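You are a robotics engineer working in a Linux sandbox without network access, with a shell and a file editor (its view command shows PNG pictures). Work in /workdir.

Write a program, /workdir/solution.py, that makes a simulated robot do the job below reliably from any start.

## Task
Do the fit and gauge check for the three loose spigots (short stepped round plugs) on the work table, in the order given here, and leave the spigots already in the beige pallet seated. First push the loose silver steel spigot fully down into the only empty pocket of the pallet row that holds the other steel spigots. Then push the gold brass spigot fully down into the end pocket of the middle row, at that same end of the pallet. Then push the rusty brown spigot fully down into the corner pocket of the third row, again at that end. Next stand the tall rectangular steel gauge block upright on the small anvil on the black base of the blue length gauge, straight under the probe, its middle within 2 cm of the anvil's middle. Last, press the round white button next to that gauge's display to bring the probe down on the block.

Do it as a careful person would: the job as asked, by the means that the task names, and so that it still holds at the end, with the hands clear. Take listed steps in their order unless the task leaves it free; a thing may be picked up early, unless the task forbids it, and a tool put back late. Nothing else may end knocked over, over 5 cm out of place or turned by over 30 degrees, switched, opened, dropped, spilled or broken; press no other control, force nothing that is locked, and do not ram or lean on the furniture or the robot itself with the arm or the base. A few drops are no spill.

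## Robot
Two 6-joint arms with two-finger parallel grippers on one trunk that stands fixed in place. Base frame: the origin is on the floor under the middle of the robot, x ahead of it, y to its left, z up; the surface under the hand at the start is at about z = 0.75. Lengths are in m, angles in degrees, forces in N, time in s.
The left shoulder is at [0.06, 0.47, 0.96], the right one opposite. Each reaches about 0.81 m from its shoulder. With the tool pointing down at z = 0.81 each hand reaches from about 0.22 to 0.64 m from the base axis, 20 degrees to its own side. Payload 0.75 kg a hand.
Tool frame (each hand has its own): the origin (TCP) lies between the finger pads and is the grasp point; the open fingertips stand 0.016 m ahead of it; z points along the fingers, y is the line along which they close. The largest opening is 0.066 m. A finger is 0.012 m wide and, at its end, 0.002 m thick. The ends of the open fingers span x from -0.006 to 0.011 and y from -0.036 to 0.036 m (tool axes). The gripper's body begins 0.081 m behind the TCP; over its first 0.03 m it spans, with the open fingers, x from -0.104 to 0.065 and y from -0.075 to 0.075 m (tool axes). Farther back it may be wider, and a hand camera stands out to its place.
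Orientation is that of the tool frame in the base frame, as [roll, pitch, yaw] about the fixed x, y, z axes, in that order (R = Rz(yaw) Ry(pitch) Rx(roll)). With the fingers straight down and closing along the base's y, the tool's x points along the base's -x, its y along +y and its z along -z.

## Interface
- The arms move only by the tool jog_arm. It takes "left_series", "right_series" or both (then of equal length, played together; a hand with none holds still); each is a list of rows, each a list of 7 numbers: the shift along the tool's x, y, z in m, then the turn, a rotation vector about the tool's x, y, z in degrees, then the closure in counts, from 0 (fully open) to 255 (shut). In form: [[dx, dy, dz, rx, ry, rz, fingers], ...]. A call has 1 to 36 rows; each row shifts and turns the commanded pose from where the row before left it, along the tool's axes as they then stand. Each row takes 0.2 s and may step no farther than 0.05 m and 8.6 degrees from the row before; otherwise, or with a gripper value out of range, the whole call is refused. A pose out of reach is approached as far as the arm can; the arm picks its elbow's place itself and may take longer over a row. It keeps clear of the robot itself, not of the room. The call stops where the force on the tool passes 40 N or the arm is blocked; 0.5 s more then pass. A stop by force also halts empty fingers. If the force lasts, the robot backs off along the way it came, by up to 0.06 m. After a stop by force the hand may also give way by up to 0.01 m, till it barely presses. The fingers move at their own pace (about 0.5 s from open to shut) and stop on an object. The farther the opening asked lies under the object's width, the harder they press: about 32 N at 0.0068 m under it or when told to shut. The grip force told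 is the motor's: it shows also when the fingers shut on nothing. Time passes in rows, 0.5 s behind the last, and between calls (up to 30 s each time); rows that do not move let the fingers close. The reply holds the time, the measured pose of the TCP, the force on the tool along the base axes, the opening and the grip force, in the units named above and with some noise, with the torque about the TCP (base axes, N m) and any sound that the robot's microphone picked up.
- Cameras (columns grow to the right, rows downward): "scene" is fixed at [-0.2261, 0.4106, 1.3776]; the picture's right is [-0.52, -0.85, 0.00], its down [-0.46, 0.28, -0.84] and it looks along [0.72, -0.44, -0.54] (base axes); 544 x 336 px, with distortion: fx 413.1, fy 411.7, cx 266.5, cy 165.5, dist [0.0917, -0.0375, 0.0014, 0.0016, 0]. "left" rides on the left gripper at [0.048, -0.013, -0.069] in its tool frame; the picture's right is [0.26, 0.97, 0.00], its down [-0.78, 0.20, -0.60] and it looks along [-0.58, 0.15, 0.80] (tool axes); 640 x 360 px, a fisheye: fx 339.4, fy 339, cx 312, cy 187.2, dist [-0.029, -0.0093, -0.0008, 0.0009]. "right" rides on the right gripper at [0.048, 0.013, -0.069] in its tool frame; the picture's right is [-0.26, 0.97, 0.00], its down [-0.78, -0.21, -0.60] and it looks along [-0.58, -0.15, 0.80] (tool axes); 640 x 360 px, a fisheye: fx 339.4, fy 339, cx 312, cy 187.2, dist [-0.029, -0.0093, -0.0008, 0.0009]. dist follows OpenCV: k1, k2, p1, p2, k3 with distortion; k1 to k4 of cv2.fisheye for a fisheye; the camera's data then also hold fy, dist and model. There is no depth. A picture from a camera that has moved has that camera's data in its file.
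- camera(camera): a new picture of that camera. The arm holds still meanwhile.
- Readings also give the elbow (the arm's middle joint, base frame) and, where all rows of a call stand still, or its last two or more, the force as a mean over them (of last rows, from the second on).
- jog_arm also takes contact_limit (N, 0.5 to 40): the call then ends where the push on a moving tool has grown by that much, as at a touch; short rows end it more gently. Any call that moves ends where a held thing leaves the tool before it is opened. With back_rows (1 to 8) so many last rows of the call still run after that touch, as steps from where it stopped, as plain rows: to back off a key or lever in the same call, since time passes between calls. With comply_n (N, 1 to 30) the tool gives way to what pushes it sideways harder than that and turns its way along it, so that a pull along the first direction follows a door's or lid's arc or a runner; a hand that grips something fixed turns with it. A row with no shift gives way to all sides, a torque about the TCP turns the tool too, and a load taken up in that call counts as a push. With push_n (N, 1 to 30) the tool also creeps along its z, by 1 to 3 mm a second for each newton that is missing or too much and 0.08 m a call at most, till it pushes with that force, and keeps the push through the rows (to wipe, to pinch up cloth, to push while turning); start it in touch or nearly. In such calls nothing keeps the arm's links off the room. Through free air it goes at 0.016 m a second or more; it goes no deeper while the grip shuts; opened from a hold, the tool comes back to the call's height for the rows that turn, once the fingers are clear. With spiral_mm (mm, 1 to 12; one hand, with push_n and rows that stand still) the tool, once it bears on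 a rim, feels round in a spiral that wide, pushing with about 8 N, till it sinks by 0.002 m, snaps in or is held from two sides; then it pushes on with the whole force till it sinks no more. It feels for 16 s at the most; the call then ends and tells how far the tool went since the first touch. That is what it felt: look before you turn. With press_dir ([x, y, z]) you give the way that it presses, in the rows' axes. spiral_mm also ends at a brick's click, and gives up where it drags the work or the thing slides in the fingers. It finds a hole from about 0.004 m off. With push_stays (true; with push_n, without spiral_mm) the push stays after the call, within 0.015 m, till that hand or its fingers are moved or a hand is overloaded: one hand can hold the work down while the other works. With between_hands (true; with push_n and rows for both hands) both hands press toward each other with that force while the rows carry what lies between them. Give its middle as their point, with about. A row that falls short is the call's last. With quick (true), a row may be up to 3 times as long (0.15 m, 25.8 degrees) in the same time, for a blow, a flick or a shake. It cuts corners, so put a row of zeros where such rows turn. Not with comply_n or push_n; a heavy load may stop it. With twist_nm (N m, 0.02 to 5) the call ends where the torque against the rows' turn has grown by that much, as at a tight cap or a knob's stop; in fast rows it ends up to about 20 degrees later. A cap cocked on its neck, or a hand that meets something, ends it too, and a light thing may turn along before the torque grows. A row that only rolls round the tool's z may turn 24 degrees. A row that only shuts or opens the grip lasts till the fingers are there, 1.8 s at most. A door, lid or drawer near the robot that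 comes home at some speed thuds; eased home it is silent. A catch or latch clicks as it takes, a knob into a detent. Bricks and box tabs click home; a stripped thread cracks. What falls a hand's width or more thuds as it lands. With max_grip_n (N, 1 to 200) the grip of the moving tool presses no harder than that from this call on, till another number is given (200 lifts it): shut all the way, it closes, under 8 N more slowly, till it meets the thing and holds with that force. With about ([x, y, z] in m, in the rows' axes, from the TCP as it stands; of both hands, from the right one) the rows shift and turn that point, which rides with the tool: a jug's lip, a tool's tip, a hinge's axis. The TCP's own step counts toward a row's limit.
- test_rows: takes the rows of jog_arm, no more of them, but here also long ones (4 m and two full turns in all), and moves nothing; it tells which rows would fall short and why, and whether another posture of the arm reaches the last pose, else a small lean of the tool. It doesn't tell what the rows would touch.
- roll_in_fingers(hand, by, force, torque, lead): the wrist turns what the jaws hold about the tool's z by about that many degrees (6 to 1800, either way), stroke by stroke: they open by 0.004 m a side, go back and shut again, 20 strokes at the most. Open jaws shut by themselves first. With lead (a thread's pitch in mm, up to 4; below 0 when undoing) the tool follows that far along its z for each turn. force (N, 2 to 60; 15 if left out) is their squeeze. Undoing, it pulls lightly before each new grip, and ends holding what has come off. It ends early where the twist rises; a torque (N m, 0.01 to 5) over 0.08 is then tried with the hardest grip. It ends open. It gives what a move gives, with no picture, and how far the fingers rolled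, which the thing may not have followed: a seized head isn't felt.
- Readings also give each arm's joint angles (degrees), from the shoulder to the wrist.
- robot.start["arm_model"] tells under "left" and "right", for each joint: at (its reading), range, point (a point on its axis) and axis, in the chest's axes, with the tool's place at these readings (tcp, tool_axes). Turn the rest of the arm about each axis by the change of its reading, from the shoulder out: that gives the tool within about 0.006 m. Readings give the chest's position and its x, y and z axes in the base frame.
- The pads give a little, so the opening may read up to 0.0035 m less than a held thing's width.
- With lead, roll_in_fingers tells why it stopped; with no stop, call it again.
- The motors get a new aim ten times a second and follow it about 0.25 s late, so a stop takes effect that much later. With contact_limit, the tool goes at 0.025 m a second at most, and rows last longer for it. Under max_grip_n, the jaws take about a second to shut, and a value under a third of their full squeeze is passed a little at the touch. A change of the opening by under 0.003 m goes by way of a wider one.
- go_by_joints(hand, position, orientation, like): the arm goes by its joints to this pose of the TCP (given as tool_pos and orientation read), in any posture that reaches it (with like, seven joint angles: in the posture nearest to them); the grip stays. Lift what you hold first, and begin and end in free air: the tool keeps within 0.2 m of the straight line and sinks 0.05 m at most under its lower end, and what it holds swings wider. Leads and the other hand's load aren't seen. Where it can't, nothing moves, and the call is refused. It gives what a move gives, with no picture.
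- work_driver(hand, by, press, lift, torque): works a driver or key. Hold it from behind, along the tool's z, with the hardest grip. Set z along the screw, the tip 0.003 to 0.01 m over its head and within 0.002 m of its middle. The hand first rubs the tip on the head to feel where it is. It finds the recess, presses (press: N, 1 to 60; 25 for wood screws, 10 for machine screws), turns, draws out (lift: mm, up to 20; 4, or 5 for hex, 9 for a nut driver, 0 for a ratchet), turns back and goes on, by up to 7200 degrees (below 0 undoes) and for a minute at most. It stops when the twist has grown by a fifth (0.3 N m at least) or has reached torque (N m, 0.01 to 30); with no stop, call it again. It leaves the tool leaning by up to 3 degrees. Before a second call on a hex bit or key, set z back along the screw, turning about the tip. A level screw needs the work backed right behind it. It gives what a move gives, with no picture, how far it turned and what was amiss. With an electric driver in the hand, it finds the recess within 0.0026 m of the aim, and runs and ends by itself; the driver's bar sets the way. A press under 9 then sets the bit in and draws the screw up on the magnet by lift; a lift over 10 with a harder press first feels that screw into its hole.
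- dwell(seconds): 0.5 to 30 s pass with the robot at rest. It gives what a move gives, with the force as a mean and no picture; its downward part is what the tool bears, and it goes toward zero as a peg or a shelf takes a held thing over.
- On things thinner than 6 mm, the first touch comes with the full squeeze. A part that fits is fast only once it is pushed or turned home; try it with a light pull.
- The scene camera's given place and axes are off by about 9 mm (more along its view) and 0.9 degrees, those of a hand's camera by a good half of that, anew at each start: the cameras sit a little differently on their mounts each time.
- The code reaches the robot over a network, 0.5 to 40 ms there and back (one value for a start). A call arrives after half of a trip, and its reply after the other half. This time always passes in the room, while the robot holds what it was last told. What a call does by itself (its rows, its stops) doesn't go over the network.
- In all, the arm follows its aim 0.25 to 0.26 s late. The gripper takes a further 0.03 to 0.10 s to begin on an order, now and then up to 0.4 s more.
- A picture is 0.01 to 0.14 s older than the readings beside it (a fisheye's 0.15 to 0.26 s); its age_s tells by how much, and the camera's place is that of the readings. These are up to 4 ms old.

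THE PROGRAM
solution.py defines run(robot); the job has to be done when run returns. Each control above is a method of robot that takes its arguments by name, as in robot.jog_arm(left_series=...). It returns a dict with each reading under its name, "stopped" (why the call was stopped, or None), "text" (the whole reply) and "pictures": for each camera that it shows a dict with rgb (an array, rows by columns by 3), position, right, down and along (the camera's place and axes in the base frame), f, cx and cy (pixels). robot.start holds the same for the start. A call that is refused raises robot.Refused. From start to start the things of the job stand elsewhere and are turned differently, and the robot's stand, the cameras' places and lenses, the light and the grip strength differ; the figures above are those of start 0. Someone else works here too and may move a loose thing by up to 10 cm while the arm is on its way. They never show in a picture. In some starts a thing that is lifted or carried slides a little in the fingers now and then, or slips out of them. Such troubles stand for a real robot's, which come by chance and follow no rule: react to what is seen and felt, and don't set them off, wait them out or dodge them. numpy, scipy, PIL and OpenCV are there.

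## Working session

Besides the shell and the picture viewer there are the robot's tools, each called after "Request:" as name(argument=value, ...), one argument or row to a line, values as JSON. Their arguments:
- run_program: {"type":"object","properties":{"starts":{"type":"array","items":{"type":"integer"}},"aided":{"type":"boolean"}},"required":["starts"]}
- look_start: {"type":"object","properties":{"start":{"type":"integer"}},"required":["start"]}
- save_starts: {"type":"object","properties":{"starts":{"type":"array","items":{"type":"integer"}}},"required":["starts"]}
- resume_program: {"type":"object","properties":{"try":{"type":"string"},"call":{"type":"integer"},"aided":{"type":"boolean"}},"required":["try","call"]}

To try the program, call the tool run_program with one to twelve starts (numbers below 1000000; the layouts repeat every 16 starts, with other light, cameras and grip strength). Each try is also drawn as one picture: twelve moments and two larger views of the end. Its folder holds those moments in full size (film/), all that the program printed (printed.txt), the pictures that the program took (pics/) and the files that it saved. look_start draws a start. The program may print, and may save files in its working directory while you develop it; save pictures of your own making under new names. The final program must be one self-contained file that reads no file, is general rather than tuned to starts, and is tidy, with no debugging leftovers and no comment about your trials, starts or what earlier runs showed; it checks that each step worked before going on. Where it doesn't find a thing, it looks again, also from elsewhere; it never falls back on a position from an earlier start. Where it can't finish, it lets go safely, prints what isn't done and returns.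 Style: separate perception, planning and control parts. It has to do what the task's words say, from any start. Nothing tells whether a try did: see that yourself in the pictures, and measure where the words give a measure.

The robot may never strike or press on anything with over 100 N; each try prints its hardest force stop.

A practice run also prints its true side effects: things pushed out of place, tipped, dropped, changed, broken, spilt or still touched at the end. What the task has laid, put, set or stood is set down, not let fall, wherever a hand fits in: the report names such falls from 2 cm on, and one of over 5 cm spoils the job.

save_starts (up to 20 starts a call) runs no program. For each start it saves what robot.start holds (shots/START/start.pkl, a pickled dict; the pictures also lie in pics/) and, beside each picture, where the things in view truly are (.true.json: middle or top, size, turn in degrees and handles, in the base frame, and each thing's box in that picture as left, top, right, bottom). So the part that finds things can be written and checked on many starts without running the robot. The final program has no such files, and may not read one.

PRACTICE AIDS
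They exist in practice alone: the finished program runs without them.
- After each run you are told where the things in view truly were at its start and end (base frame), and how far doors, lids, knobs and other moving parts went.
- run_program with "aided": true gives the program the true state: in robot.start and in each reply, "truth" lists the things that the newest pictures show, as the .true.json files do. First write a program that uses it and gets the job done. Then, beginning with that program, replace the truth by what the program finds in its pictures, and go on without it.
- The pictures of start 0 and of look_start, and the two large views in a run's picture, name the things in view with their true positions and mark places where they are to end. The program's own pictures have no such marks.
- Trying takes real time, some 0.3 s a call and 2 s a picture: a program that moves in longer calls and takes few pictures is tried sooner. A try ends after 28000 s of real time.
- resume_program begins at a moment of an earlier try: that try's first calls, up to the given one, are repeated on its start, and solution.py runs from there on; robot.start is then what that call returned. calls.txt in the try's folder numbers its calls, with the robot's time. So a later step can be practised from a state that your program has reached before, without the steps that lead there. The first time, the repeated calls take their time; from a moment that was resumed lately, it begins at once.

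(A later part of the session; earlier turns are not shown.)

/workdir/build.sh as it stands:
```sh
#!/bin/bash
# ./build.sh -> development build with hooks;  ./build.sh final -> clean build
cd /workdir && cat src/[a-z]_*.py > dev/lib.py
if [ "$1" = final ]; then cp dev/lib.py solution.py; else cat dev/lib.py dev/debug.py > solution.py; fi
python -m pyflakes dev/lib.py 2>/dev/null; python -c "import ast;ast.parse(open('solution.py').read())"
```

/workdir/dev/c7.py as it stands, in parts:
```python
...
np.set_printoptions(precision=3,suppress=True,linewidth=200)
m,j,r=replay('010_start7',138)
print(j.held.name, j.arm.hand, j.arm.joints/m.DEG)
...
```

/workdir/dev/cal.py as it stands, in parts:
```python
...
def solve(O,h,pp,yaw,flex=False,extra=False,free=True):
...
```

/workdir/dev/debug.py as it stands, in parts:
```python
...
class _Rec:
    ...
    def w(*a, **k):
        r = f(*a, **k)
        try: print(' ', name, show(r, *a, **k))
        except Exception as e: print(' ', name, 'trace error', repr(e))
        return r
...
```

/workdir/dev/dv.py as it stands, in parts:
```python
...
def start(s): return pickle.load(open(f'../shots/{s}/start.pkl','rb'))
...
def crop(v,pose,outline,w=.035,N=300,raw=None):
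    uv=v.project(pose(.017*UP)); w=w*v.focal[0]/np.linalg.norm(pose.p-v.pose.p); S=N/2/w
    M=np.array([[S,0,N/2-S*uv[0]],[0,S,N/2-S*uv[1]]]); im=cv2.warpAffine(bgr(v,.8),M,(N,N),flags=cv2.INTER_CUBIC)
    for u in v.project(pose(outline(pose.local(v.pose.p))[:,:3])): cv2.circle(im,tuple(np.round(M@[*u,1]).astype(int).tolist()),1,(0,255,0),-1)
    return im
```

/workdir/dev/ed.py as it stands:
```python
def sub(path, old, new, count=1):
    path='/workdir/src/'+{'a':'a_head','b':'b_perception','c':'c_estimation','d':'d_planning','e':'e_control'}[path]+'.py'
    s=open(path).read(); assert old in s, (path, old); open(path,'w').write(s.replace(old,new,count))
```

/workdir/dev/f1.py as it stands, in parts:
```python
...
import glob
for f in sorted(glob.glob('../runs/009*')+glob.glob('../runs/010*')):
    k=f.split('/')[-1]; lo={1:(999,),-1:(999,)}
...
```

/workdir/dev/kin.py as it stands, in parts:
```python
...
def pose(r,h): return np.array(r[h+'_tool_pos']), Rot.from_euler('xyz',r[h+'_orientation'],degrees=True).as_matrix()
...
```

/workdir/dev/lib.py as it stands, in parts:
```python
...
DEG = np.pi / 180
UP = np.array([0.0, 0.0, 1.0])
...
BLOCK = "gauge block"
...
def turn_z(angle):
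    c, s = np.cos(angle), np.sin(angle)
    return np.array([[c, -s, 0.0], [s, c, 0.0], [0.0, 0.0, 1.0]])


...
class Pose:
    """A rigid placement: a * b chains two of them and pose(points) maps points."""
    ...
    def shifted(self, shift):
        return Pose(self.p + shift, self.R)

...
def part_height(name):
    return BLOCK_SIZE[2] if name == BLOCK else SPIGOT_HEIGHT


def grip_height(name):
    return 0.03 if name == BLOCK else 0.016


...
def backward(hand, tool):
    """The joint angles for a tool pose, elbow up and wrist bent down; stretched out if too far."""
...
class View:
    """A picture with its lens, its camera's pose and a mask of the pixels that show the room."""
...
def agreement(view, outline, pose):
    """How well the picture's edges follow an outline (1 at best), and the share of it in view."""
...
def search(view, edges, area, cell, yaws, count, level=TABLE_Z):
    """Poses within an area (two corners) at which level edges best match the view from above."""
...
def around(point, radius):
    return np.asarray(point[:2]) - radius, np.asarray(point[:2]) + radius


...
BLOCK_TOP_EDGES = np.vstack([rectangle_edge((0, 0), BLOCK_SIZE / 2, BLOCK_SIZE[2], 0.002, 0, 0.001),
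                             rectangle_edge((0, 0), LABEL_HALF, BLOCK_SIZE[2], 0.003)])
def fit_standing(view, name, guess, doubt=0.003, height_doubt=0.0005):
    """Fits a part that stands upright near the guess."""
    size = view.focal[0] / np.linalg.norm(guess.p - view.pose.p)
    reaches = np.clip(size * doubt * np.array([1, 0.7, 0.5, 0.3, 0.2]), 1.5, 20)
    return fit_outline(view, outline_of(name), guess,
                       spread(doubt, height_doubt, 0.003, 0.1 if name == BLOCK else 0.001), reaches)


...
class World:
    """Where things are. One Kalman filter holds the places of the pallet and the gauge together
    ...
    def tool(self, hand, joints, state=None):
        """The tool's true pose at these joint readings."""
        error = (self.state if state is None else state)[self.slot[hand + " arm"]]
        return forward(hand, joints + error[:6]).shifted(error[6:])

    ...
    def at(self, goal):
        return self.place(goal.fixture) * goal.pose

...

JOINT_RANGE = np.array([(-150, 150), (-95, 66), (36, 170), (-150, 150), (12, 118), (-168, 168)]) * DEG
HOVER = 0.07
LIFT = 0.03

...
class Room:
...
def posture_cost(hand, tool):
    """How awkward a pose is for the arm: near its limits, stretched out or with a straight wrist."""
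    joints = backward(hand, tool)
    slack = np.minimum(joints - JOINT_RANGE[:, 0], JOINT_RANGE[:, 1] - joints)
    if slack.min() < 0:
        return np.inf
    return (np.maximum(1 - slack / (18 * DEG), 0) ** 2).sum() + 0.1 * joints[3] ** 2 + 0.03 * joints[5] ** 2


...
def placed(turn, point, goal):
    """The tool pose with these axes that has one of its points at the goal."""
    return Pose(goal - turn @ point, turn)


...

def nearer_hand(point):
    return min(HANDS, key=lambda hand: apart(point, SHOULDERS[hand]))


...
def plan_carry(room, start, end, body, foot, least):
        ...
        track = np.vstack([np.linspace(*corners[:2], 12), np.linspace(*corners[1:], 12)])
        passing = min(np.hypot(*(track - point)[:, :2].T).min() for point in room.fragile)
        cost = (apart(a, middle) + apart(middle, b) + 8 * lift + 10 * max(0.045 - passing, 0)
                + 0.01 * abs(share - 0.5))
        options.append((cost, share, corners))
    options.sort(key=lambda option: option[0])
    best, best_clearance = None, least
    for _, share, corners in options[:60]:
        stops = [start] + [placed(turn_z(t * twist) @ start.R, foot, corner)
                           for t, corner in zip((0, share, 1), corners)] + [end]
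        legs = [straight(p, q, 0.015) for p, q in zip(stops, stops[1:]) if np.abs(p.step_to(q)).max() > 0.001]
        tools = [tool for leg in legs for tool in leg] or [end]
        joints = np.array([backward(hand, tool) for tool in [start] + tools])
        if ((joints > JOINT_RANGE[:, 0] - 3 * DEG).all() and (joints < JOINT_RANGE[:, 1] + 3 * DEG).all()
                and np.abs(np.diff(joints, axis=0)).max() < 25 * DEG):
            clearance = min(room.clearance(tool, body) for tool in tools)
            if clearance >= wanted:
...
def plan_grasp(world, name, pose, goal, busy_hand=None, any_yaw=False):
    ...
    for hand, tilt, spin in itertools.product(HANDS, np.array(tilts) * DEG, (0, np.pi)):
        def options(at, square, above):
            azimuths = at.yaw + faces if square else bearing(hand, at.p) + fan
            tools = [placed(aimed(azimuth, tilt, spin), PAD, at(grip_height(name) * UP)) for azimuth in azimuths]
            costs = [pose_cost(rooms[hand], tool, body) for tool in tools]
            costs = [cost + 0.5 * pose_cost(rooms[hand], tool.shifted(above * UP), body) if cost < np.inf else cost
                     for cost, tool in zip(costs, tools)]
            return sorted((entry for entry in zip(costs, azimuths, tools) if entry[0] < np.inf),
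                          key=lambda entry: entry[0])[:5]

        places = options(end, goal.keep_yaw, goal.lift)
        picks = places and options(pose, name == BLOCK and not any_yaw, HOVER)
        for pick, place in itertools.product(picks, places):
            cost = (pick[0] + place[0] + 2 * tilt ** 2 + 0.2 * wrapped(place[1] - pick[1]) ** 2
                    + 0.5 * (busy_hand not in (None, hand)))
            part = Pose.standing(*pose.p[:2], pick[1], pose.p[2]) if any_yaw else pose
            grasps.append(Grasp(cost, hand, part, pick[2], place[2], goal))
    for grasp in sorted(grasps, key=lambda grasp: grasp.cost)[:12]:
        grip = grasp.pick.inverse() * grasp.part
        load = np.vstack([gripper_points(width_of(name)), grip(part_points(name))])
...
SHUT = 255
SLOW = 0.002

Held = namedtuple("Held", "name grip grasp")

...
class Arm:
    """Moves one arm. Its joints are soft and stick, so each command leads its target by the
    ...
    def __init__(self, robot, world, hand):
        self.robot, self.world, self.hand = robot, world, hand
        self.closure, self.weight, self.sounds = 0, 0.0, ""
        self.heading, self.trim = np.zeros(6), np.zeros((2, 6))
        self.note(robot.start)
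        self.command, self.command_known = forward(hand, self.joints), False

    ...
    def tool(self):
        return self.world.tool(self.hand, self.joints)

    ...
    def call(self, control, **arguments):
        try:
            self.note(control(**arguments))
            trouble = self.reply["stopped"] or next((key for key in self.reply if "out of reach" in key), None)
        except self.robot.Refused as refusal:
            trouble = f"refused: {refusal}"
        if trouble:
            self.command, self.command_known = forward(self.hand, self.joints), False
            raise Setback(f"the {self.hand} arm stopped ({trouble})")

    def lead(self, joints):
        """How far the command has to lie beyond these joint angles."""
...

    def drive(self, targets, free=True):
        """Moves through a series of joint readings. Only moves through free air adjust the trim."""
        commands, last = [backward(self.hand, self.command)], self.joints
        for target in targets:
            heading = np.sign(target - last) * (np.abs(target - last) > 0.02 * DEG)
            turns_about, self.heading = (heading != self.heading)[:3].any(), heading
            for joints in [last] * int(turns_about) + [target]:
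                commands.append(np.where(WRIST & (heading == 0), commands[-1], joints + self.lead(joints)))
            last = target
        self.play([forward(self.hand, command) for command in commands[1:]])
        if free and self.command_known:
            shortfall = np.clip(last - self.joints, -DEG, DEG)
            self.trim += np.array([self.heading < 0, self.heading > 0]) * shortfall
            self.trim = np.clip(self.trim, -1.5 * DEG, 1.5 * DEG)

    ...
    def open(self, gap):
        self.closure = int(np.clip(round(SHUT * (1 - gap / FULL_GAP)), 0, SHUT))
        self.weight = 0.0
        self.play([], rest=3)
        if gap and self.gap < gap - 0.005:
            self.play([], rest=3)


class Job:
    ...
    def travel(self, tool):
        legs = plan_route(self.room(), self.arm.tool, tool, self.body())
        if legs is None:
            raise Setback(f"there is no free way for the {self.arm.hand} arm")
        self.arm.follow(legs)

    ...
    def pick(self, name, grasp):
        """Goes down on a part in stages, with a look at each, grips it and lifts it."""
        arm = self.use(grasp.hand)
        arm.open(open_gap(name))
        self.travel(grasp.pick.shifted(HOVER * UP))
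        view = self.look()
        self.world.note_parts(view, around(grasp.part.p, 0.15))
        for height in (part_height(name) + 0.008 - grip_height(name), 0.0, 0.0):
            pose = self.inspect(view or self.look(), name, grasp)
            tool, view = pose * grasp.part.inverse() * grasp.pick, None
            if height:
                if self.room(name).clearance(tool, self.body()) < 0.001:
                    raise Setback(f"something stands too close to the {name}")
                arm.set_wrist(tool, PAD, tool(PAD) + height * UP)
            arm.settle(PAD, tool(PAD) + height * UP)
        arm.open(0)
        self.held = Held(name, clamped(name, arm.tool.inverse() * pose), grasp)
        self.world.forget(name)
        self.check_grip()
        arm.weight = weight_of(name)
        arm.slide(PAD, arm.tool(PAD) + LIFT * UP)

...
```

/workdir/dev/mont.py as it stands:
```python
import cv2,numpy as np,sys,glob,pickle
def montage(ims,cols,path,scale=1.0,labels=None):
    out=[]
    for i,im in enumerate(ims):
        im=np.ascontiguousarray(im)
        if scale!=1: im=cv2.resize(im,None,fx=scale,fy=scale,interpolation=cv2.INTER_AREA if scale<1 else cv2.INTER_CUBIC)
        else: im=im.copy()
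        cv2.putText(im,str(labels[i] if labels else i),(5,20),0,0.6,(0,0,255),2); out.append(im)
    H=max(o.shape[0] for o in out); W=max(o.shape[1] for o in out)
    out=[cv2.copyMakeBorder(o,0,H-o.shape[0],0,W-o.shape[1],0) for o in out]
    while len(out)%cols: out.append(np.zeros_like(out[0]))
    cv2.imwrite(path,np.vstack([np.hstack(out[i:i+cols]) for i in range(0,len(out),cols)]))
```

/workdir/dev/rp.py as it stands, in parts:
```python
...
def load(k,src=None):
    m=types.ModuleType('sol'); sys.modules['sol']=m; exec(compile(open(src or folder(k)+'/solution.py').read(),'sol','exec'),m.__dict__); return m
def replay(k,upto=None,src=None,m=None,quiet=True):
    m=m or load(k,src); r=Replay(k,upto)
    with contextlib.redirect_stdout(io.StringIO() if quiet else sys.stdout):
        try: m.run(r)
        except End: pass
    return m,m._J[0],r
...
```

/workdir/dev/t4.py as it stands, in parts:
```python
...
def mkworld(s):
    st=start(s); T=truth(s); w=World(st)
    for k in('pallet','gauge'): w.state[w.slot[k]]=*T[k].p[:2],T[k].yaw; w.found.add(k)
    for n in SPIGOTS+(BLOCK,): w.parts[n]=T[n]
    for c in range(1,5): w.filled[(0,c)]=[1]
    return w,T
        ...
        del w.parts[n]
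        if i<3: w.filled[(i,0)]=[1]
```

View /workdir/v/m.png

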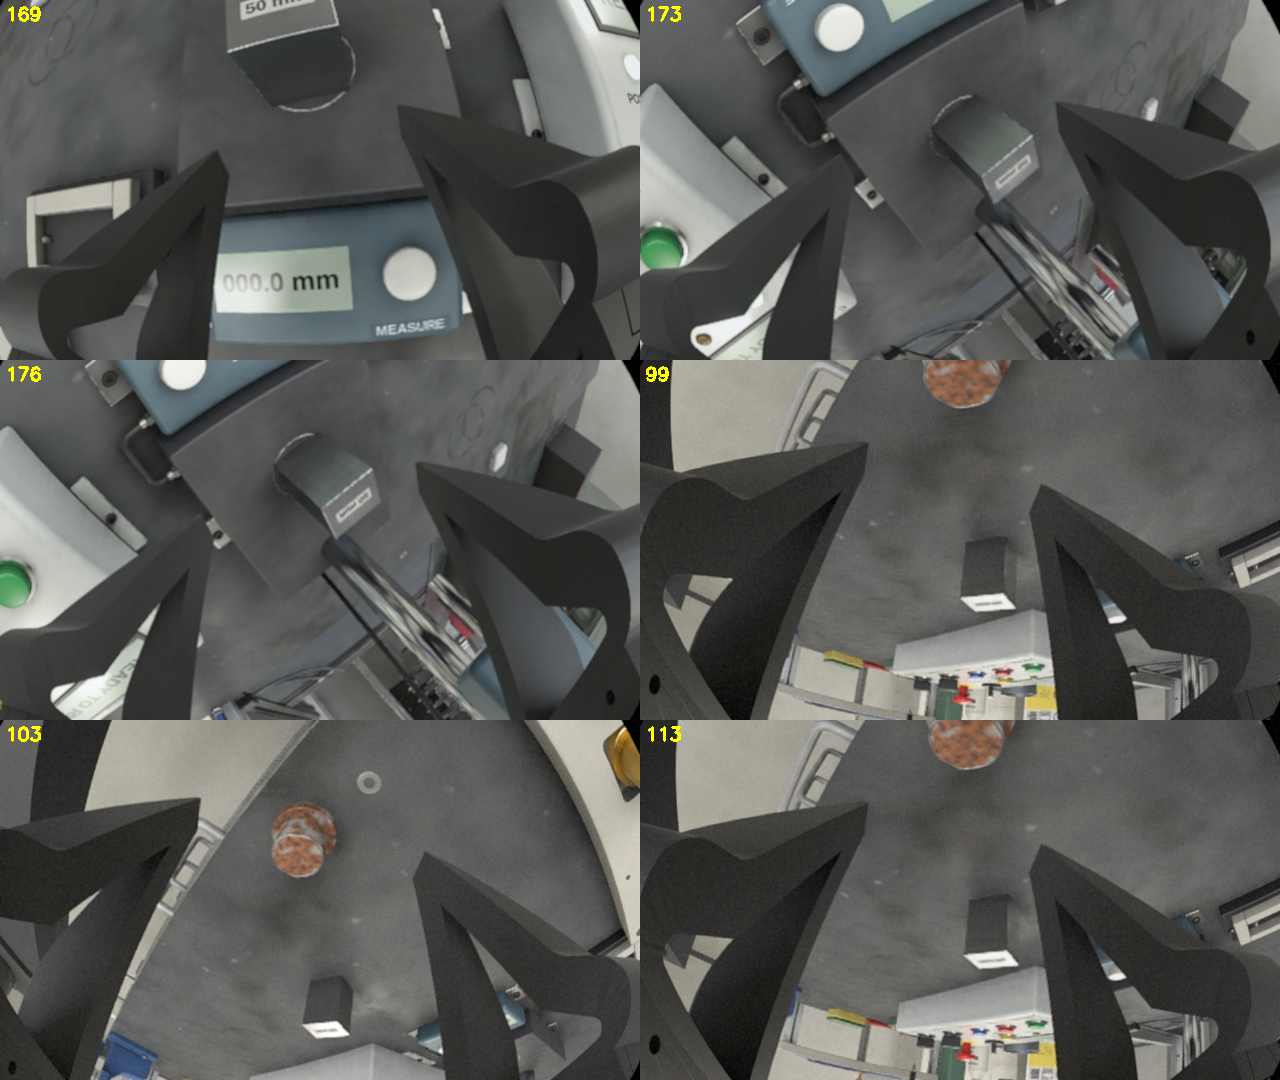

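```bash
cd /workdir/dev && cat > g1.py <<'E'
from rp import *
import lib as L, glob, pickle, os
from lib import DEG
np.set_printoptions(precision=2,suppress=True,linewidth=220,sign=' ')
data=[]
for f in sorted(glob.glob('../runs/010*')):
    k=f.split('/')[-1]
    if os.path.exists(f'/tmp/{k}.drv'): data.append(pickle.load(open(f'/tmp/{k}.drv','rb'))); continue
    m=load(k); rec=[]; d0=m.Arm.drive
    def d(self,targets,free=True):
        j0=self.joints; d0(self,targets,free)
        tr=self.trim; self.trim=np.zeros((2,6)); base=self.lead(self.joints); self.trim=tr
        rec.append(dict(hand=self.hand,free=free,head=self.heading.copy(),q=self.joints,move=self.joints-j0,want=targets[-1]-j0,res=m.backward(self.hand,self.command)-self.joints-base,w=self.weight))
    m.Arm.drive=d
    replay(k,230,m=m) if 'start6' in k else replay(k,m=m)
    pickle.dump(rec,open(f'/tmp/{k}.drv','wb')); data.append(rec)
def ev(gain,share):
    E=[[] for _ in range(6)]
    for rec in data:
        T={h:np.zeros((2,6)) for h in L.HANDS}
        for r in rec:
            if not r['free']: continue
            t=T[r['hand']]
            for j in range(6):
                h=r['head'][j]
                if h==0: continue
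                i=int(h>0); e=r['res'][j]-t[i,j]
                if r['move'][j]*h>0.1*DEG and abs(r['want'][j])<8*DEG: E[j].append(e/DEG)
                g=gain(abs(r['want'][j])/DEG); t[i,j]+=g*np.clip(e,-DEG,DEG); t[1-i,j]+=share*g*np.clip(e,-DEG,DEG)
    return np.array([np.sqrt(np.mean(np.square(e))) for e in E]),np.array([np.percentile(np.abs(e),95) for e in E])
for nm,g in (('0',lambda w:0),('.15',lambda w:.15),('.3',lambda w:.3),('.5',lambda w:.5),('.7',lambda w:.7),('1',lambda w:1),('big',lambda w:.6 if w>1 else .2),('small',lambda w:.3 if w>8 else .6)):
    for share in (0,.5,1,-.5): print(nm,share,*ev(g,share))
E
python g1.py
```

```text
0 0 [ 0.1499  0.201   0.3641  0.2423  0.3217  0.3404] [ 0.2738  0.3892  0.6137  0.3962  0.6801  0.5988]
0 0.5 [ 0.1499  0.201   0.3641  0.2423  0.3217  0.3404] [ 0.2738  0.3892  0.6137  0.3962  0.6801  0.5988]
0 1 [ 0.1499  0.201   0.3641  0.2423  0.3217  0.3404] [ 0.2738  0.3892  0.6137  0.3962  0.6801  0.5988]
0 -0.5 [ 0.1499  0.201   0.3641  0.2423  0.3217  0.3404] [ 0.2738  0.3892  0.6137  0.3962  0.6801  0.5988]
.15 0 [ 0.1199  0.1803  0.2975  0.2082  0.2697  0.2856] [ 0.2497  0.3384  0.5443  0.3551  0.5205  0.5988]
.15 0.5 [ 0.1239  0.1776  0.2901  0.2236  0.2765  0.3065] [ 0.2349  0.3519  0.5283  0.375   0.5296  0.612 ]
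.15 1 [ 0.1433  0.1832  0.2873  0.2502  0.2971  0.3544] [ 0.2633  0.356   0.5345  0.4487  0.4826  0.6106]
.15 -0.5 [ 0.1206  0.1853  0.3121  0.199   0.2736  0.277 ] [ 0.2706  0.3564  0.5669  0.3519  0.5297  0.5853]
.3 0 [ 0.1184  0.1789  0.2984  0.1984  0.2601  0.2727] [ 0.2502  0.3517  0.5506  0.3726  0.5373  0.5988]
.3 0.5 [ 0.1205  0.1748  0.2885  0.2173  0.2685  0.2924] [ 0.2445  0.3358  0.5442  0.3818  0.5463  0.6188]
.3 1 [ 0.1464  0.1831  0.284   0.2647  0.3059  0.376 ] [ 0.2863  0.3518  0.545   0.4644  0.5002  0.6406]
.3 -0.5 [ 0.1185  0.1857  0.3128  0.1903  0.2631  0.2647] [ 0.2525  0.3488  0.5666  0.3627  0.5199  0.5718]
.5 0 [ 0.1219  0.1816  0.307   0.2     0.2646  0.2699] [ 0.2573  0.3366  0.5914  0.3722  0.5583  0.5988]
.5 0.5 [ 0.1232  0.1769  0.294   0.2191  0.2706  0.2841] [ 0.2566  0.3295  0.5811  0.4193  0.5577  0.6175]
.5 1 [ 0.1535  0.1889  0.288   0.2879  0.323   0.4059] [ 0.2829  0.3413  0.5567  0.4901  0.5511  0.7228]
.5 -0.5 [ 0.1225  0.19    0.3238  0.1925  0.2651  0.2671] [ 0.2779  0.3711  0.6354  0.3621  0.5502  0.5538]
.7 0 [ 0.1288  0.1886  0.3202  0.2076  0.277   0.2733] [ 0.2396  0.3316  0.6395  0.3769  0.5724  0.5988]
.7 0.5 [ 0.1309  0.1842  0.3054  0.227   0.2808  0.2828] [ 0.2533  0.3403  0.625   0.4429  0.565   0.5685]
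.7 1 [ 0.1642  0.1996  0.3008  0.3132  0.3462  0.4391] [ 0.2811  0.3668  0.5633  0.5182  0.5909  0.7951]
.7 -0.5 [ 0.1297  0.1977  0.339   0.1994  0.2748  0.2798] [ 0.2709  0.3783  0.6469  0.3704  0.5796  0.5865]
1 0 [ 0.1457  0.209   0.3545  0.2252  0.3079  0.296 ] [ 0.2784  0.3867  0.7529  0.3802  0.5987  0.5957]
1 0.5 [ 0.1487  0.2068  0.3379  0.2469  0.3079  0.3005] [ 0.2784  0.4112  0.6601  0.4627  0.57    0.5039]
1 1 [ 0.1861  0.2283  0.3374  0.3582  0.397   0.4962] [ 0.3253  0.4307  0.6199  0.5986  0.7435  0.9339]
1 -0.5 [ 0.147   0.2172  0.3716  0.2165  0.3013  0.3144] [ 0.2782  0.4199  0.7062  0.407   0.6078  0.63  ]
big 0 [ 0.1271  0.1869  0.3105  0.2116  0.2721  0.2734] [ 0.2546  0.3523  0.592   0.3656  0.5652  0.5917]
big 0.5 [ 0.1295  0.1817  0.2987  0.2299  0.2774  0.2865] [ 0.2519  0.3501  0.5903  0.4132  0.5635  0.6017]
big 1 [ 0.1609  0.1933  0.2942  0.2946  0.3319  0.4237] [ 0.2726  0.3558  0.5682  0.4942  0.566   0.7539]
big -0.5 [ 0.1296  0.1944  0.3262  0.2025  0.2715  0.2707] [ 0.2942  0.3833  0.6046  0.3605  0.5614  0.5499]
small 0 [ 0.1207  0.1856  0.312   0.1953  0.2593  0.2636] [ 0.246   0.3497  0.6147  0.3637  0.54    0.5714]
small 0.5 [ 0.1214  0.1823  0.2985  0.2156  0.2689  0.282 ] [ 0.2366  0.3389  0.6067  0.3936  0.5705  0.5809]
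small 1 [ 0.1493  0.1938  0.2938  0.2863  0.3261  0.3969] [ 0.2771  0.3413  0.5762  0.5019  0.5939  0.72  ]
small -0.5 [ 0.1216  0.1929  0.3284  0.1873  0.2598  0.2619] [ 0.2695  0.3533  0.6511  0.3519  0.5066  0.5718]
```

```bash
cd /workdir/dev && cat > g2.py <<'E'
import pickle,glob,numpy as np
from lib import *
np.set_printoptions(precision=2,suppress=True,linewidth=220,sign=' ')
for j in (1,2,4):
  X=[];Y=[];G=[]
  for gi,f in enumerate(sorted(glob.glob('/tmp/010*.drv'))):
    for r in pickle.load(open(f,'rb')):
        h=r['head']
        if r['free'] and h[j] and r['move'][j]*h[j]>0.1*DEG:
            q=r['q']; big=abs(r['want'][j])>8*DEG
            X.append([h[j],h[1]*(j!=1),h[2]*(j!=2),h[4]*(j!=4),h[j]*big,r['w'],r['w']*h[j],np.sin(q[1]),np.sin(q[1]+q[2]),np.sin(q[1]+q[2]+q[4]),h[j]*np.sin(q[1]+q[2]),h[j]/np.sin((q[2]-.2)/2)]); Y.append(r['res'][j]/DEG); G.append((gi,r['hand'],h[j]))
  X=np.array(X);Y=np.array(Y); keys=sorted(set(G)); D=np.array([[g==k for k in keys] for g in G],float)
  for A in (D,np.c_[D,X]):
    c=np.linalg.solve(A.T@A+0.05*np.eye(A.shape[1]),A.T@Y); print(j,len(Y),'rms',np.std(Y-A@c).round(3),c[len(keys):])
  print('  means',np.linalg.lstsq(D,Y,rcond=None)[0])
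E
python g2.py
```

```text
1 421 rms 0.18 []
1 421 rms 0.154 [-0.11  0.   -0.01  0.02  0.02  0.05  0.04 -0.2  -0.24 -0.02 -0.03  0.03]
  means [-0.04 -0.1   0.06 -0.09 -0.   -0.07  0.07 -0.09  0.07  0.03  0.06  0.01 -0.17  0.01 -0.18  0.16 -0.16  0.06 -0.13  0.18 -0.27 -0.18 -0.05]
2 416 rms 0.276 []
2 416 rms 0.252 [ 0.05 -0.06  0.   -0.03  0.07  0.09 -0.01 -0.   -0.12 -0.02 -0.14 -0.  ]
  means [-0.03 -0.07  0.4   0.43 -0.07  0.07  0.08  0.07  0.15  0.06  0.09  0.06 -0.19  0.11 -0.03  0.02 -0.17  0.2   0.26  0.08  0.15  0.16  0.02]
4 174 rms 0.215 []
4 174 rms 0.203 [-0.14 -0.01 -0.03  0.    0.13 -0.01 -0.03 -0.01  0.1  -0.13 -0.04 -0.01]
  means [ 0.3  -0.22 -0.23 -0.49  0.13 -0.23 -0.01 -0.01 -0.01  0.17 -0.06  0.07  0.06  0.1  -0.13  0.17 -0.09 -0.05 -0.18  0.15 -0.13  0.24 -0.07]
```

```bash
cd /workdir && cp -r src src_v2 && cd dev && cat > p1.py <<'E'
from ed import sub
# ---- control: staggering and trim
sub('e','''SLOW = 0.002
''','''SLOW = 0.002
STRETCHED = np.array([46, 60]) * DEG    # elbow angles, when reaching out and when drawing back
''')
sub('e','''        self.heading, self.trim = np.zeros(6), np.zeros((2, 6))
''','''        self.heading, self.trim, self.stretched = np.zeros(6), np.zeros((2, 6)), STRETCHED
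''')
sub('e','''        if trouble:
            self.command,''','''        if trouble:
            if "force" in trouble:
                self.stretched = np.minimum(self.stretched + 8 * DEG, STRETCHED + 16 * DEG)
            self.command,''')
sub('e','''    def drive(self, targets, free=True):
        """Moves through a series of joint readings. Only moves through free air adjust the trim."""
        commands, last = [backward(self.hand, self.command)], self.joints
        for target in targets:
            heading = np.sign(target - last) * (np.abs(target - last) > 0.02 * DEG)
            turns_about, self.heading = (heading != self.heading)[:3].any(), heading
            for joints in [last] * int(turns_about) + [target]:
''','''    def staggered(self, targets):
        """With the arm stretched, the friction of shoulder and elbow turning against each other
        reads as a large force. There they take turns, the one that raises the tool first."""
        for last, target in zip([self.joints] + targets, targets):
            shoulder, elbow = (target - last)[1:3]
            if shoulder * elbow < 0 and min(last[2], target[2]) < self.stretched[int(elbow > 0)]:
                steps = np.linspace(last, target, int(min(abs(shoulder), abs(elbow)) / (0.5 * DEG)) + 2)
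                for a, b in zip(steps, steps[1:]):
                    yield np.r_[(a[0] + b[0]) / 2, np.minimum(a, b)[1:3], (a[3:] + b[3:]) / 2]
                    yield b
            else:
                yield target

    def drive(self, targets, free=True):
        """Moves through a series of joint readings. Only moves through free air adjust the trim."""
        commands, last = [backward(self.hand, self.command)], self.joints
        for target in self.staggered(targets):
            heading = np.sign(target - last) * (np.abs(target - last) > 0.02 * DEG)
            turns_about, self.heading = (heading != self.heading)[:3].any(), heading
            if turns_about and len(commands) > 1:
                commands.append(commands[-1])
            for joints in [last] * int(turns_about) + [target]:
''')
sub('e','''            self.trim += np.array([self.heading < 0, self.heading > 0]) * shortfall''','''            self.trim += 0.4 * np.array([self.heading < 0, self.heading > 0]) * shortfall''')
# ---- planning
sub('d','''JOINT_RANGE = np.array([(-150, 150), (-95, 66), (36, 170), (-150, 150), (12, 118), (-168, 168)]) * DEG
HOVER = 0.07
''','''JOINT_RANGE = np.array([(-150, 150), (-95, 66), (38, 170), (-150, 150), (12, 118), (-168, 168)]) * DEG
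''')
sub('d','''    return (np.maximum(1 - slack / (18 * DEG), 0) ** 2).sum() + 0.1 * joints[3] ** 2 + 0.03 * joints[5] ** 2
''','''    return ((np.maximum(1 - slack / (18 * DEG), 0) ** 2).sum() + max(3 - joints[2] / (22 * DEG), 0) ** 2
            + 0.1 * joints[3] ** 2 + 0.03 * joints[5] ** 2)
''')
sub('d','''def nearer_hand(point):''','''def over_top(name):
    """How far over their grip the fingers just clear a part's top."""
    return part_height(name) + 0.008 - grip_height(name)


def hover(name, tool):
    """Over a grasp and drawn back along the fingers: from there the hand's camera sees the part."""
    return tool.shifted(over_top(name) * UP - 0.05 * tool.R[:, 2])


def nearer_hand(point):''')
sub('d','''        stops = [start] + [placed(turn_z(t * twist) @ start.R, foot, corner)''','''        stops = [start] + [placed(turn_z((t - 1) * twist) @ end.R, foot, corner)''')
sub('d','''        def options(at, square, above):''','''        def options(at, square, raised):''')
sub('d','''tool.shifted(above * UP), body) if cost''','''raised(tool), body) if cost''')
sub('d','''options(end, goal.keep_yaw, goal.lift)''','''options(end, goal.keep_yaw, lambda tool: tool.shifted(goal.lift * UP))''')
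sub('d','''options(pose, name == BLOCK and not any_yaw, HOVER)''','''options(pose, name == BLOCK and not any_yaw, lambda tool: hover(name, tool))''')
sub('e','''self.travel(grasp.pick.shifted(HOVER * UP))''','''self.travel(hover(name, grasp.pick))''')
sub('e','''(part_height(name) + 0.008 - grip_height(name), 0.0, 0.0)''','''(over_top(name), 0.0, 0.0)''')
E
python p1.py && cd .. && ./build.sh && cd dev && sed -i 's/w.filled\[(0,c)\]=\[1\]/w.filled.add((0,c))/; s/w.filled\[(i,0)\]=\[1\]/w.filled.add((i,0))/' t4.py && cat dv.py && python t4.py
```

```text
from lib import *
import pickle, json, time, glob
from mont import montage
def bgr(v,g=.7): return np.clip((v.rgb[:,:,::-1]/255.)**g*255,0,255).astype(np.uint8)
def show(v,items,S=2,mask=True,im=None):
    im=bgr(v)
    if mask: im[...,2]=np.where(v.free<.5,np.minimum(im[...,2].astype(int)+40,255),im[...,2])
    im=cv2.resize(im,None,fx=S,fy=S,interpolation=cv2.INTER_CUBIC)
    for o,pose,*rest in items:
        col=rest[0] if rest else (0,255,0)
        uv=v.project(pose(o(pose.local(v.pose.p))[:,:3]))
        for u in uv:
            if abs(u).max()<3000: cv2.circle(im,tuple(np.round(((u+.5)*S-.5)*8).astype(int).tolist()),6,col,-1,cv2.LINE_AA,3)
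        if len(rest)>1: cv2.putText(im,rest[1],tuple(int(k) for k in np.clip(uv.min(0)*S,0,3000)),0,.45,(0,255,255),1)
    return im
def rpose(r,h): return Pose(r[h+'_tool_pos'],Rotation.from_euler('xyz',r[h+'_orientation'],degrees=True).as_matrix())
def logpics(path): return [l for l in pickle.load(open(path,'rb')) if 'pic' in l]
def start(s): return pickle.load(open(f'../shots/{s}/start.pkl','rb'))
def truth(s):
    T={}
    for f in sorted(glob.glob(f'../shots/{s}/pics/*.true.json')):
        for t in json.load(open(f))['things']:
            if t['name']=='steel spigot' and t['centre'][2]>.775: continue
            T.setdefault(t['name'],t)
    a=np.array(T['fifth front pallet pocket']['top']); b=np.array(T['fifth back pallet pocket']['top']); yaw=np.arctan2(*(b-a)[[1,0]])
    c=a-turn_z(yaw)@[-.1,-.144,0]; out={'pallet':Pose.standing(c[0],c[1],yaw)}
    g=T['gauge anvil']; out['gauge']=Pose.standing(*g['top'][:2],(g['yaw']+90)*DEG)
    for n in SPIGOTS+(BLOCK,): out[n]=Pose.standing(*T[n]['centre'][:2],T[n]['yaw']*DEG)
    return out
def cviews():
    for o in pickle.load(open('views.pkl','rb')):
        T=truth(o['s']); v=View(o['pic']); v.pose=T['pallet']*o['pose']; v.hide_fingers(T['pallet']*o['tool'],o['gap']); yield o,v,T
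def crop(v,pose,outline,w=.035,N=300,raw=None):
    uv=v.project(pose(.017*UP)); w=w*v.focal[0]/np.linalg.norm(pose.p-v.pose.p); S=N/2/w
    M=np.array([[S,0,N/2-S*uv[0]],[0,S,N/2-S*uv[1]]]); im=cv2.warpAffine(bgr(v,.8),M,(N,N),flags=cv2.INTER_CUBIC)
    for u in v.project(pose(outline(pose.local(v.pose.p))[:,:3])): cv2.circle(im,tuple(np.round(M@[*u,1]).astype(int).tolist()),1,(0,255,0),-1)
    return im
0 gauge l 6.2 tilt 50 j [-52, 33, 120, -144, 25, -21] cl 10 | tilt 50 j [-20, 56, 59, -49, 26, -116] cl 10 0.6s
   relay 30 l 0.0 tilt  0 j [-58, 43, 75, 0, 61, 13] cl 39 | tilt  0 j [-47, 44, 75, 0, 62, 30] cl 39 19.5s
   at [0.41  0.096 0.75 ] from [0.329 0.036 0.75 ]
   then l 4.0 tilt 50 j [-65, 44, 94, 67, 55, 54] cl 10 | tilt 50 j [-31, 56, 59, 49, 26, 116] cl 15
1 gauge None 0.2s
   relay 24 r 0.0 tilt  0 j [27, 37, 88, 0, 55, 10] cl 29 | tilt  0 j [28, 35, 92, 0, 53, -10] cl 36 27.3s
   at [ 0.465 -0.256  0.75 ] from [ 0.482 -0.256  0.75 ]
   then r 3.8 tilt 50 j [49, 44, 92, -54, 68, -47] cl 10 | tilt 50 j [27, 43, 87, -76, 30, -78] cl 13
2 gauge r 3.6 tilt 46 j [53, 43, 93, -63, 51, -60] cl 20 | tilt 46 j [26, 51, 67, -46, 26, -119] cl 10 0.2s
3 gauge r 5.2 tilt 50 j [40, 23, 149, -134, 44, -7] cl 10 | tilt 50 j [27, 43, 87, -76, 30, -78] cl 13 1.0s
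   relay 24 r 0.1 tilt  0 j [22, 21, 119, 0, 41, 23] cl 39 | tilt  0 j [25, 17, 126, 0, 38, -10] cl 39 29.3s
   at [ 0.355 -0.336  0.75 ] from [ 0.389 -0.336  0.75 ]
   then r 3.8 tilt 50 j [53, 31, 123, -55, 62, -28] cl 10 | tilt 50 j [27, 43, 87, -76, 30, -78] cl 13
4 gauge r 4.7 tilt 50 j [30, 43, 95, 1, 92, 1] cl 10 | tilt 50 j [27, 43, 87, -76, 30, -78] cl 13 0.5s
5 gauge r 4.0 tilt 50 j [30, 29, 130, -104, 41, -27] cl 10 | tilt 50 j [27, 43, 87, -76, 30, -78] cl 13 0.2s
6 gauge r 4.4 tilt 50 j [51, 35, 114, -76, 50, -41] cl 10 | tilt 50 j [30, 54, 63, -53, 25, -113] cl 15 0.1s
7 gauge r 4.3 tilt 50 j [40, 42, 98, -9, 90, -8] cl 10 | tilt 50 j [27, 43, 87, -76, 30, -78] cl 13 0.2s
8 gauge r 4.8 tilt 50 j [55, 43, 96, -60, 62, -48] cl 10 | tilt 50 j [33, 59, 53, -44, 28, -122] cl 14 0.1s
9 gauge l 4.7 tilt 50 j [-42, 38, 107, 126, 21, 38] cl 10 | tilt 50 j [-24, 49, 74, 64, 22, 100] cl 16 0.3s
10 gauge r 4.0 tilt 50 j [48, 33, 118, -89, 43, -39] cl 9 | tilt 50 j [27, 43, 87, -76, 30, -78] cl 13 0.2s
11 gauge l 4.0 tilt 50 j [-62, 39, 104, 64, 59, 44] cl 10 | tilt 50 j [-31, 56, 59, 49, 26, 116] cl 15 0.2s
12 gauge None 0.9s
   relay 20 r 0.1 tilt  0 j [13, 31, 100, 0, 50, 72] cl 23 | tilt  0 j [16, 22, 117, 0, 42, 60] cl 39 19.6s
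   at [ 0.41  -0.368  0.75 ] from [ 0.481 -0.368  0.75 ]
   then r 3.8 tilt 50 j [43, 30, 128, -75, 52, -29] cl 10 | tilt 50 j [27, 43, 87, -76, 30, -78] cl 13
13 gauge r 4.2 tilt 50 j [39, 27, 134, -107, 42, -24] cl 10 | tilt 50 j [21, 48, 75, -67, 32, -89] cl 12 0.2s
14 gauge r 3.6 tilt 50 j [54, 38, 107, -31, 79, -22] cl 10 | tilt 50 j [11, 20, 134, -88, 46, -34] cl 13 0.3s
15 rusty l 4.7 tilt 44 j [-58, 63, 51, -25, 25, 34] cl 17 | tilt 44 j [-28, 44, 86, -63, 41, 104] cl 5 0.4s
   relay 26 r 0.7 tilt 10 j [45, 33, 99, -8, 40, 38] cl 19 | tilt 10 j [63, 38, 91, -5, 43, 25] cl 24 17.6s
   at [ 0.3   -0.033  0.75 ] from [ 0.402 -0.153  0.75 ]
   then l 1.2 tilt 10 j [-65, 47, 72, 3, 52, -14] cl 24 | tilt 10 j [-39, 48, 65, -3, 57, 14] cl 11
15 gauge r 4.4 tilt 50 j [54, 39, 104, -78, 46, -50] cl 10 | tilt 50 j [30, 54, 63, -53, 25, -113] cl 15 0.1s
```

```bash
cd /workdir && grep -n "def staggered\|def hover\|STRETCHED" src/*.py && cd dev && cat > c6.py <<'E'
from rp import *
import lib as L, pickle, os, numpy as np, glob
np.set_printoptions(precision=2,suppress=True,linewidth=200)
out=[]
for k,upto in (('010_start1',None),('010_start4',None),('010_start5',None),('010_start6',180),('010_start7',130),('010_start8',130)):
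    m=load(k); c0=m.World.confirm
    def c(w,view,name,goal):
        out.append(dict(k=k,name=name,view=dict(view.__dict__,pose=(view.pose.p,view.pose.R)),place=(w.at(goal).p,w.at(goal).R),R=w.parts[name].R,depth=goal.depth)); return c0(w,view,name,goal)
    m.World.confirm=c
    replay(k,upto,m=m)
pickle.dump(out,open('/tmp/conf.pkl','wb')); print(len(out))
E
python c6.py
```

```text
src/d_planning.py:160:def hover(name, tool):
src/e_control.py:10:STRETCHED = np.array([46, 60]) * DEG    # elbow angles, when reaching out and when drawing back
src/e_control.py:26:        self.heading, self.trim, self.stretched = np.zeros(6), np.zeros((2, 6)), STRETCHED
src/e_control.py:48:                self.stretched = np.minimum(self.stretched + 8 * DEG, STRETCHED + 16 * DEG)
src/e_control.py:84:    def staggered(self, targets):
24
```

```bash
cd /workdir/dev && cat > c6b.py <<'E'
from dv import *
np.set_printoptions(precision=2,suppress=True,linewidth=200)
def top(eye): return BLOCK_TOP_EDGES
ims=[]
for o in pickle.load(open('/tmp/conf.pkl','rb')):
    if o['name']!=BLOCK: continue
    v=View.__new__(View); v.__dict__.update(o['view']); v.pose=Pose(*o['view']['pose']); P=Pose(o['place'][0],o['R'])
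    f=fit_standing(v,BLOCK,P,.005,.003); g=fit_standing(v,BLOCK,P,.005,.001)
    cands=search(v,BLOCK_TOP_EDGES,around(P.p,.012),.001,P.yaw+np.arange(-12,13,4)*DEG,2,P.p[2])
    hs=[fit_standing(v,BLOCK,c,.002,.001) for c in cands]
    print(o['k'],'old %.2f'%f.score,(f.pose.p-P.p)*1e3,'top %.2f'%agreement(v,top,f.pose)[0],'| fixed z %.2f'%g.score,(g.pose.p-P.p)*1e3,'top %.2f'%agreement(v,top,g.pose)[0],'| search',[('%.2f %.2f'%(h.score,agreement(v,top,h.pose)[0]),(h.pose.p-P.p)*1e3) for h in hs])
    ims.append(crop(v,(hs or [g])[0].pose,block_outline,.05,420))
ims+= [ims[0]*0]*(-len(ims)%3)
cv2.imwrite('../v/m.png',np.vstack([np.hstack(ims[i:i+3]) for i in range(0,len(ims),3)]))
E
python c6b.py
```

```text
010_start1 old 0.70 [-1.52 -1.49  1.05] top 0.89 | fixed z 0.70 [-1.47 -1.47  0.95] top 0.89 | search [('0.70 0.89', array([-1.5 , -1.54,  1.03])), ('0.14 0.23', array([-6.88,  6.27,  0.32]))]
010_start1 old 0.64 [2.05 0.84 1.77] top 0.92 | fixed z 0.63 [2.19 0.87 1.52] top 0.90 | search [('0.59 0.89', array([2.58, 0.89, 1.11])), ('0.20 0.19', array([-5.82,  2.82, -0.41]))]
010_start4 old 0.56 [0.27 1.35 3.99] top 0.83 | fixed z 0.67 [3.18 1.99 0.85] top 0.80 | search [('0.71 0.83', array([3.27, 2.01, 0.83])), ('0.32 0.41', array([-4.6 ,  3.67,  0.84]))]
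010_start5 old 0.77 [2.41 2.48 1.1 ] top 0.95 | fixed z 0.77 [2.6  2.48 0.86] top 0.94 | search [('0.75 0.94', array([2.05, 2.55, 1.27])), ('0.25 0.39', array([ 4.88, 13.36,  0.64]))]
010_start6 old 0.24 [ 1.68  1.39 -1.07] top 0.17 | fixed z 0.33 [ 2.89  1.4  -0.58] top 0.31 | search [('0.63 0.88', array([3.66, 1.68, 0.28])), ('0.22 0.30', array([-6.26,  1.01,  0.37]))]
010_start6 old 0.32 [ 5.22  2.85 -4.57] top 0.30 | fixed z 0.25 [-0.09  0.88 -1.11] top 0.31 | search [('0.73 0.73', array([2.13, 4.33, 2.71])), ('0.38 0.47', array([-4.55,  4.12,  0.81]))]
010_start6 old 0.34 [ 4.91  2.81 -4.67] top 0.33 | fixed z 0.35 [-0.66  1.44 -0.73] top 0.33 | search [('0.73 0.83', array([3.97, 5.22, 2.02])), ('0.35 0.43', array([-3.79,  4.44, -0.01]))]
```

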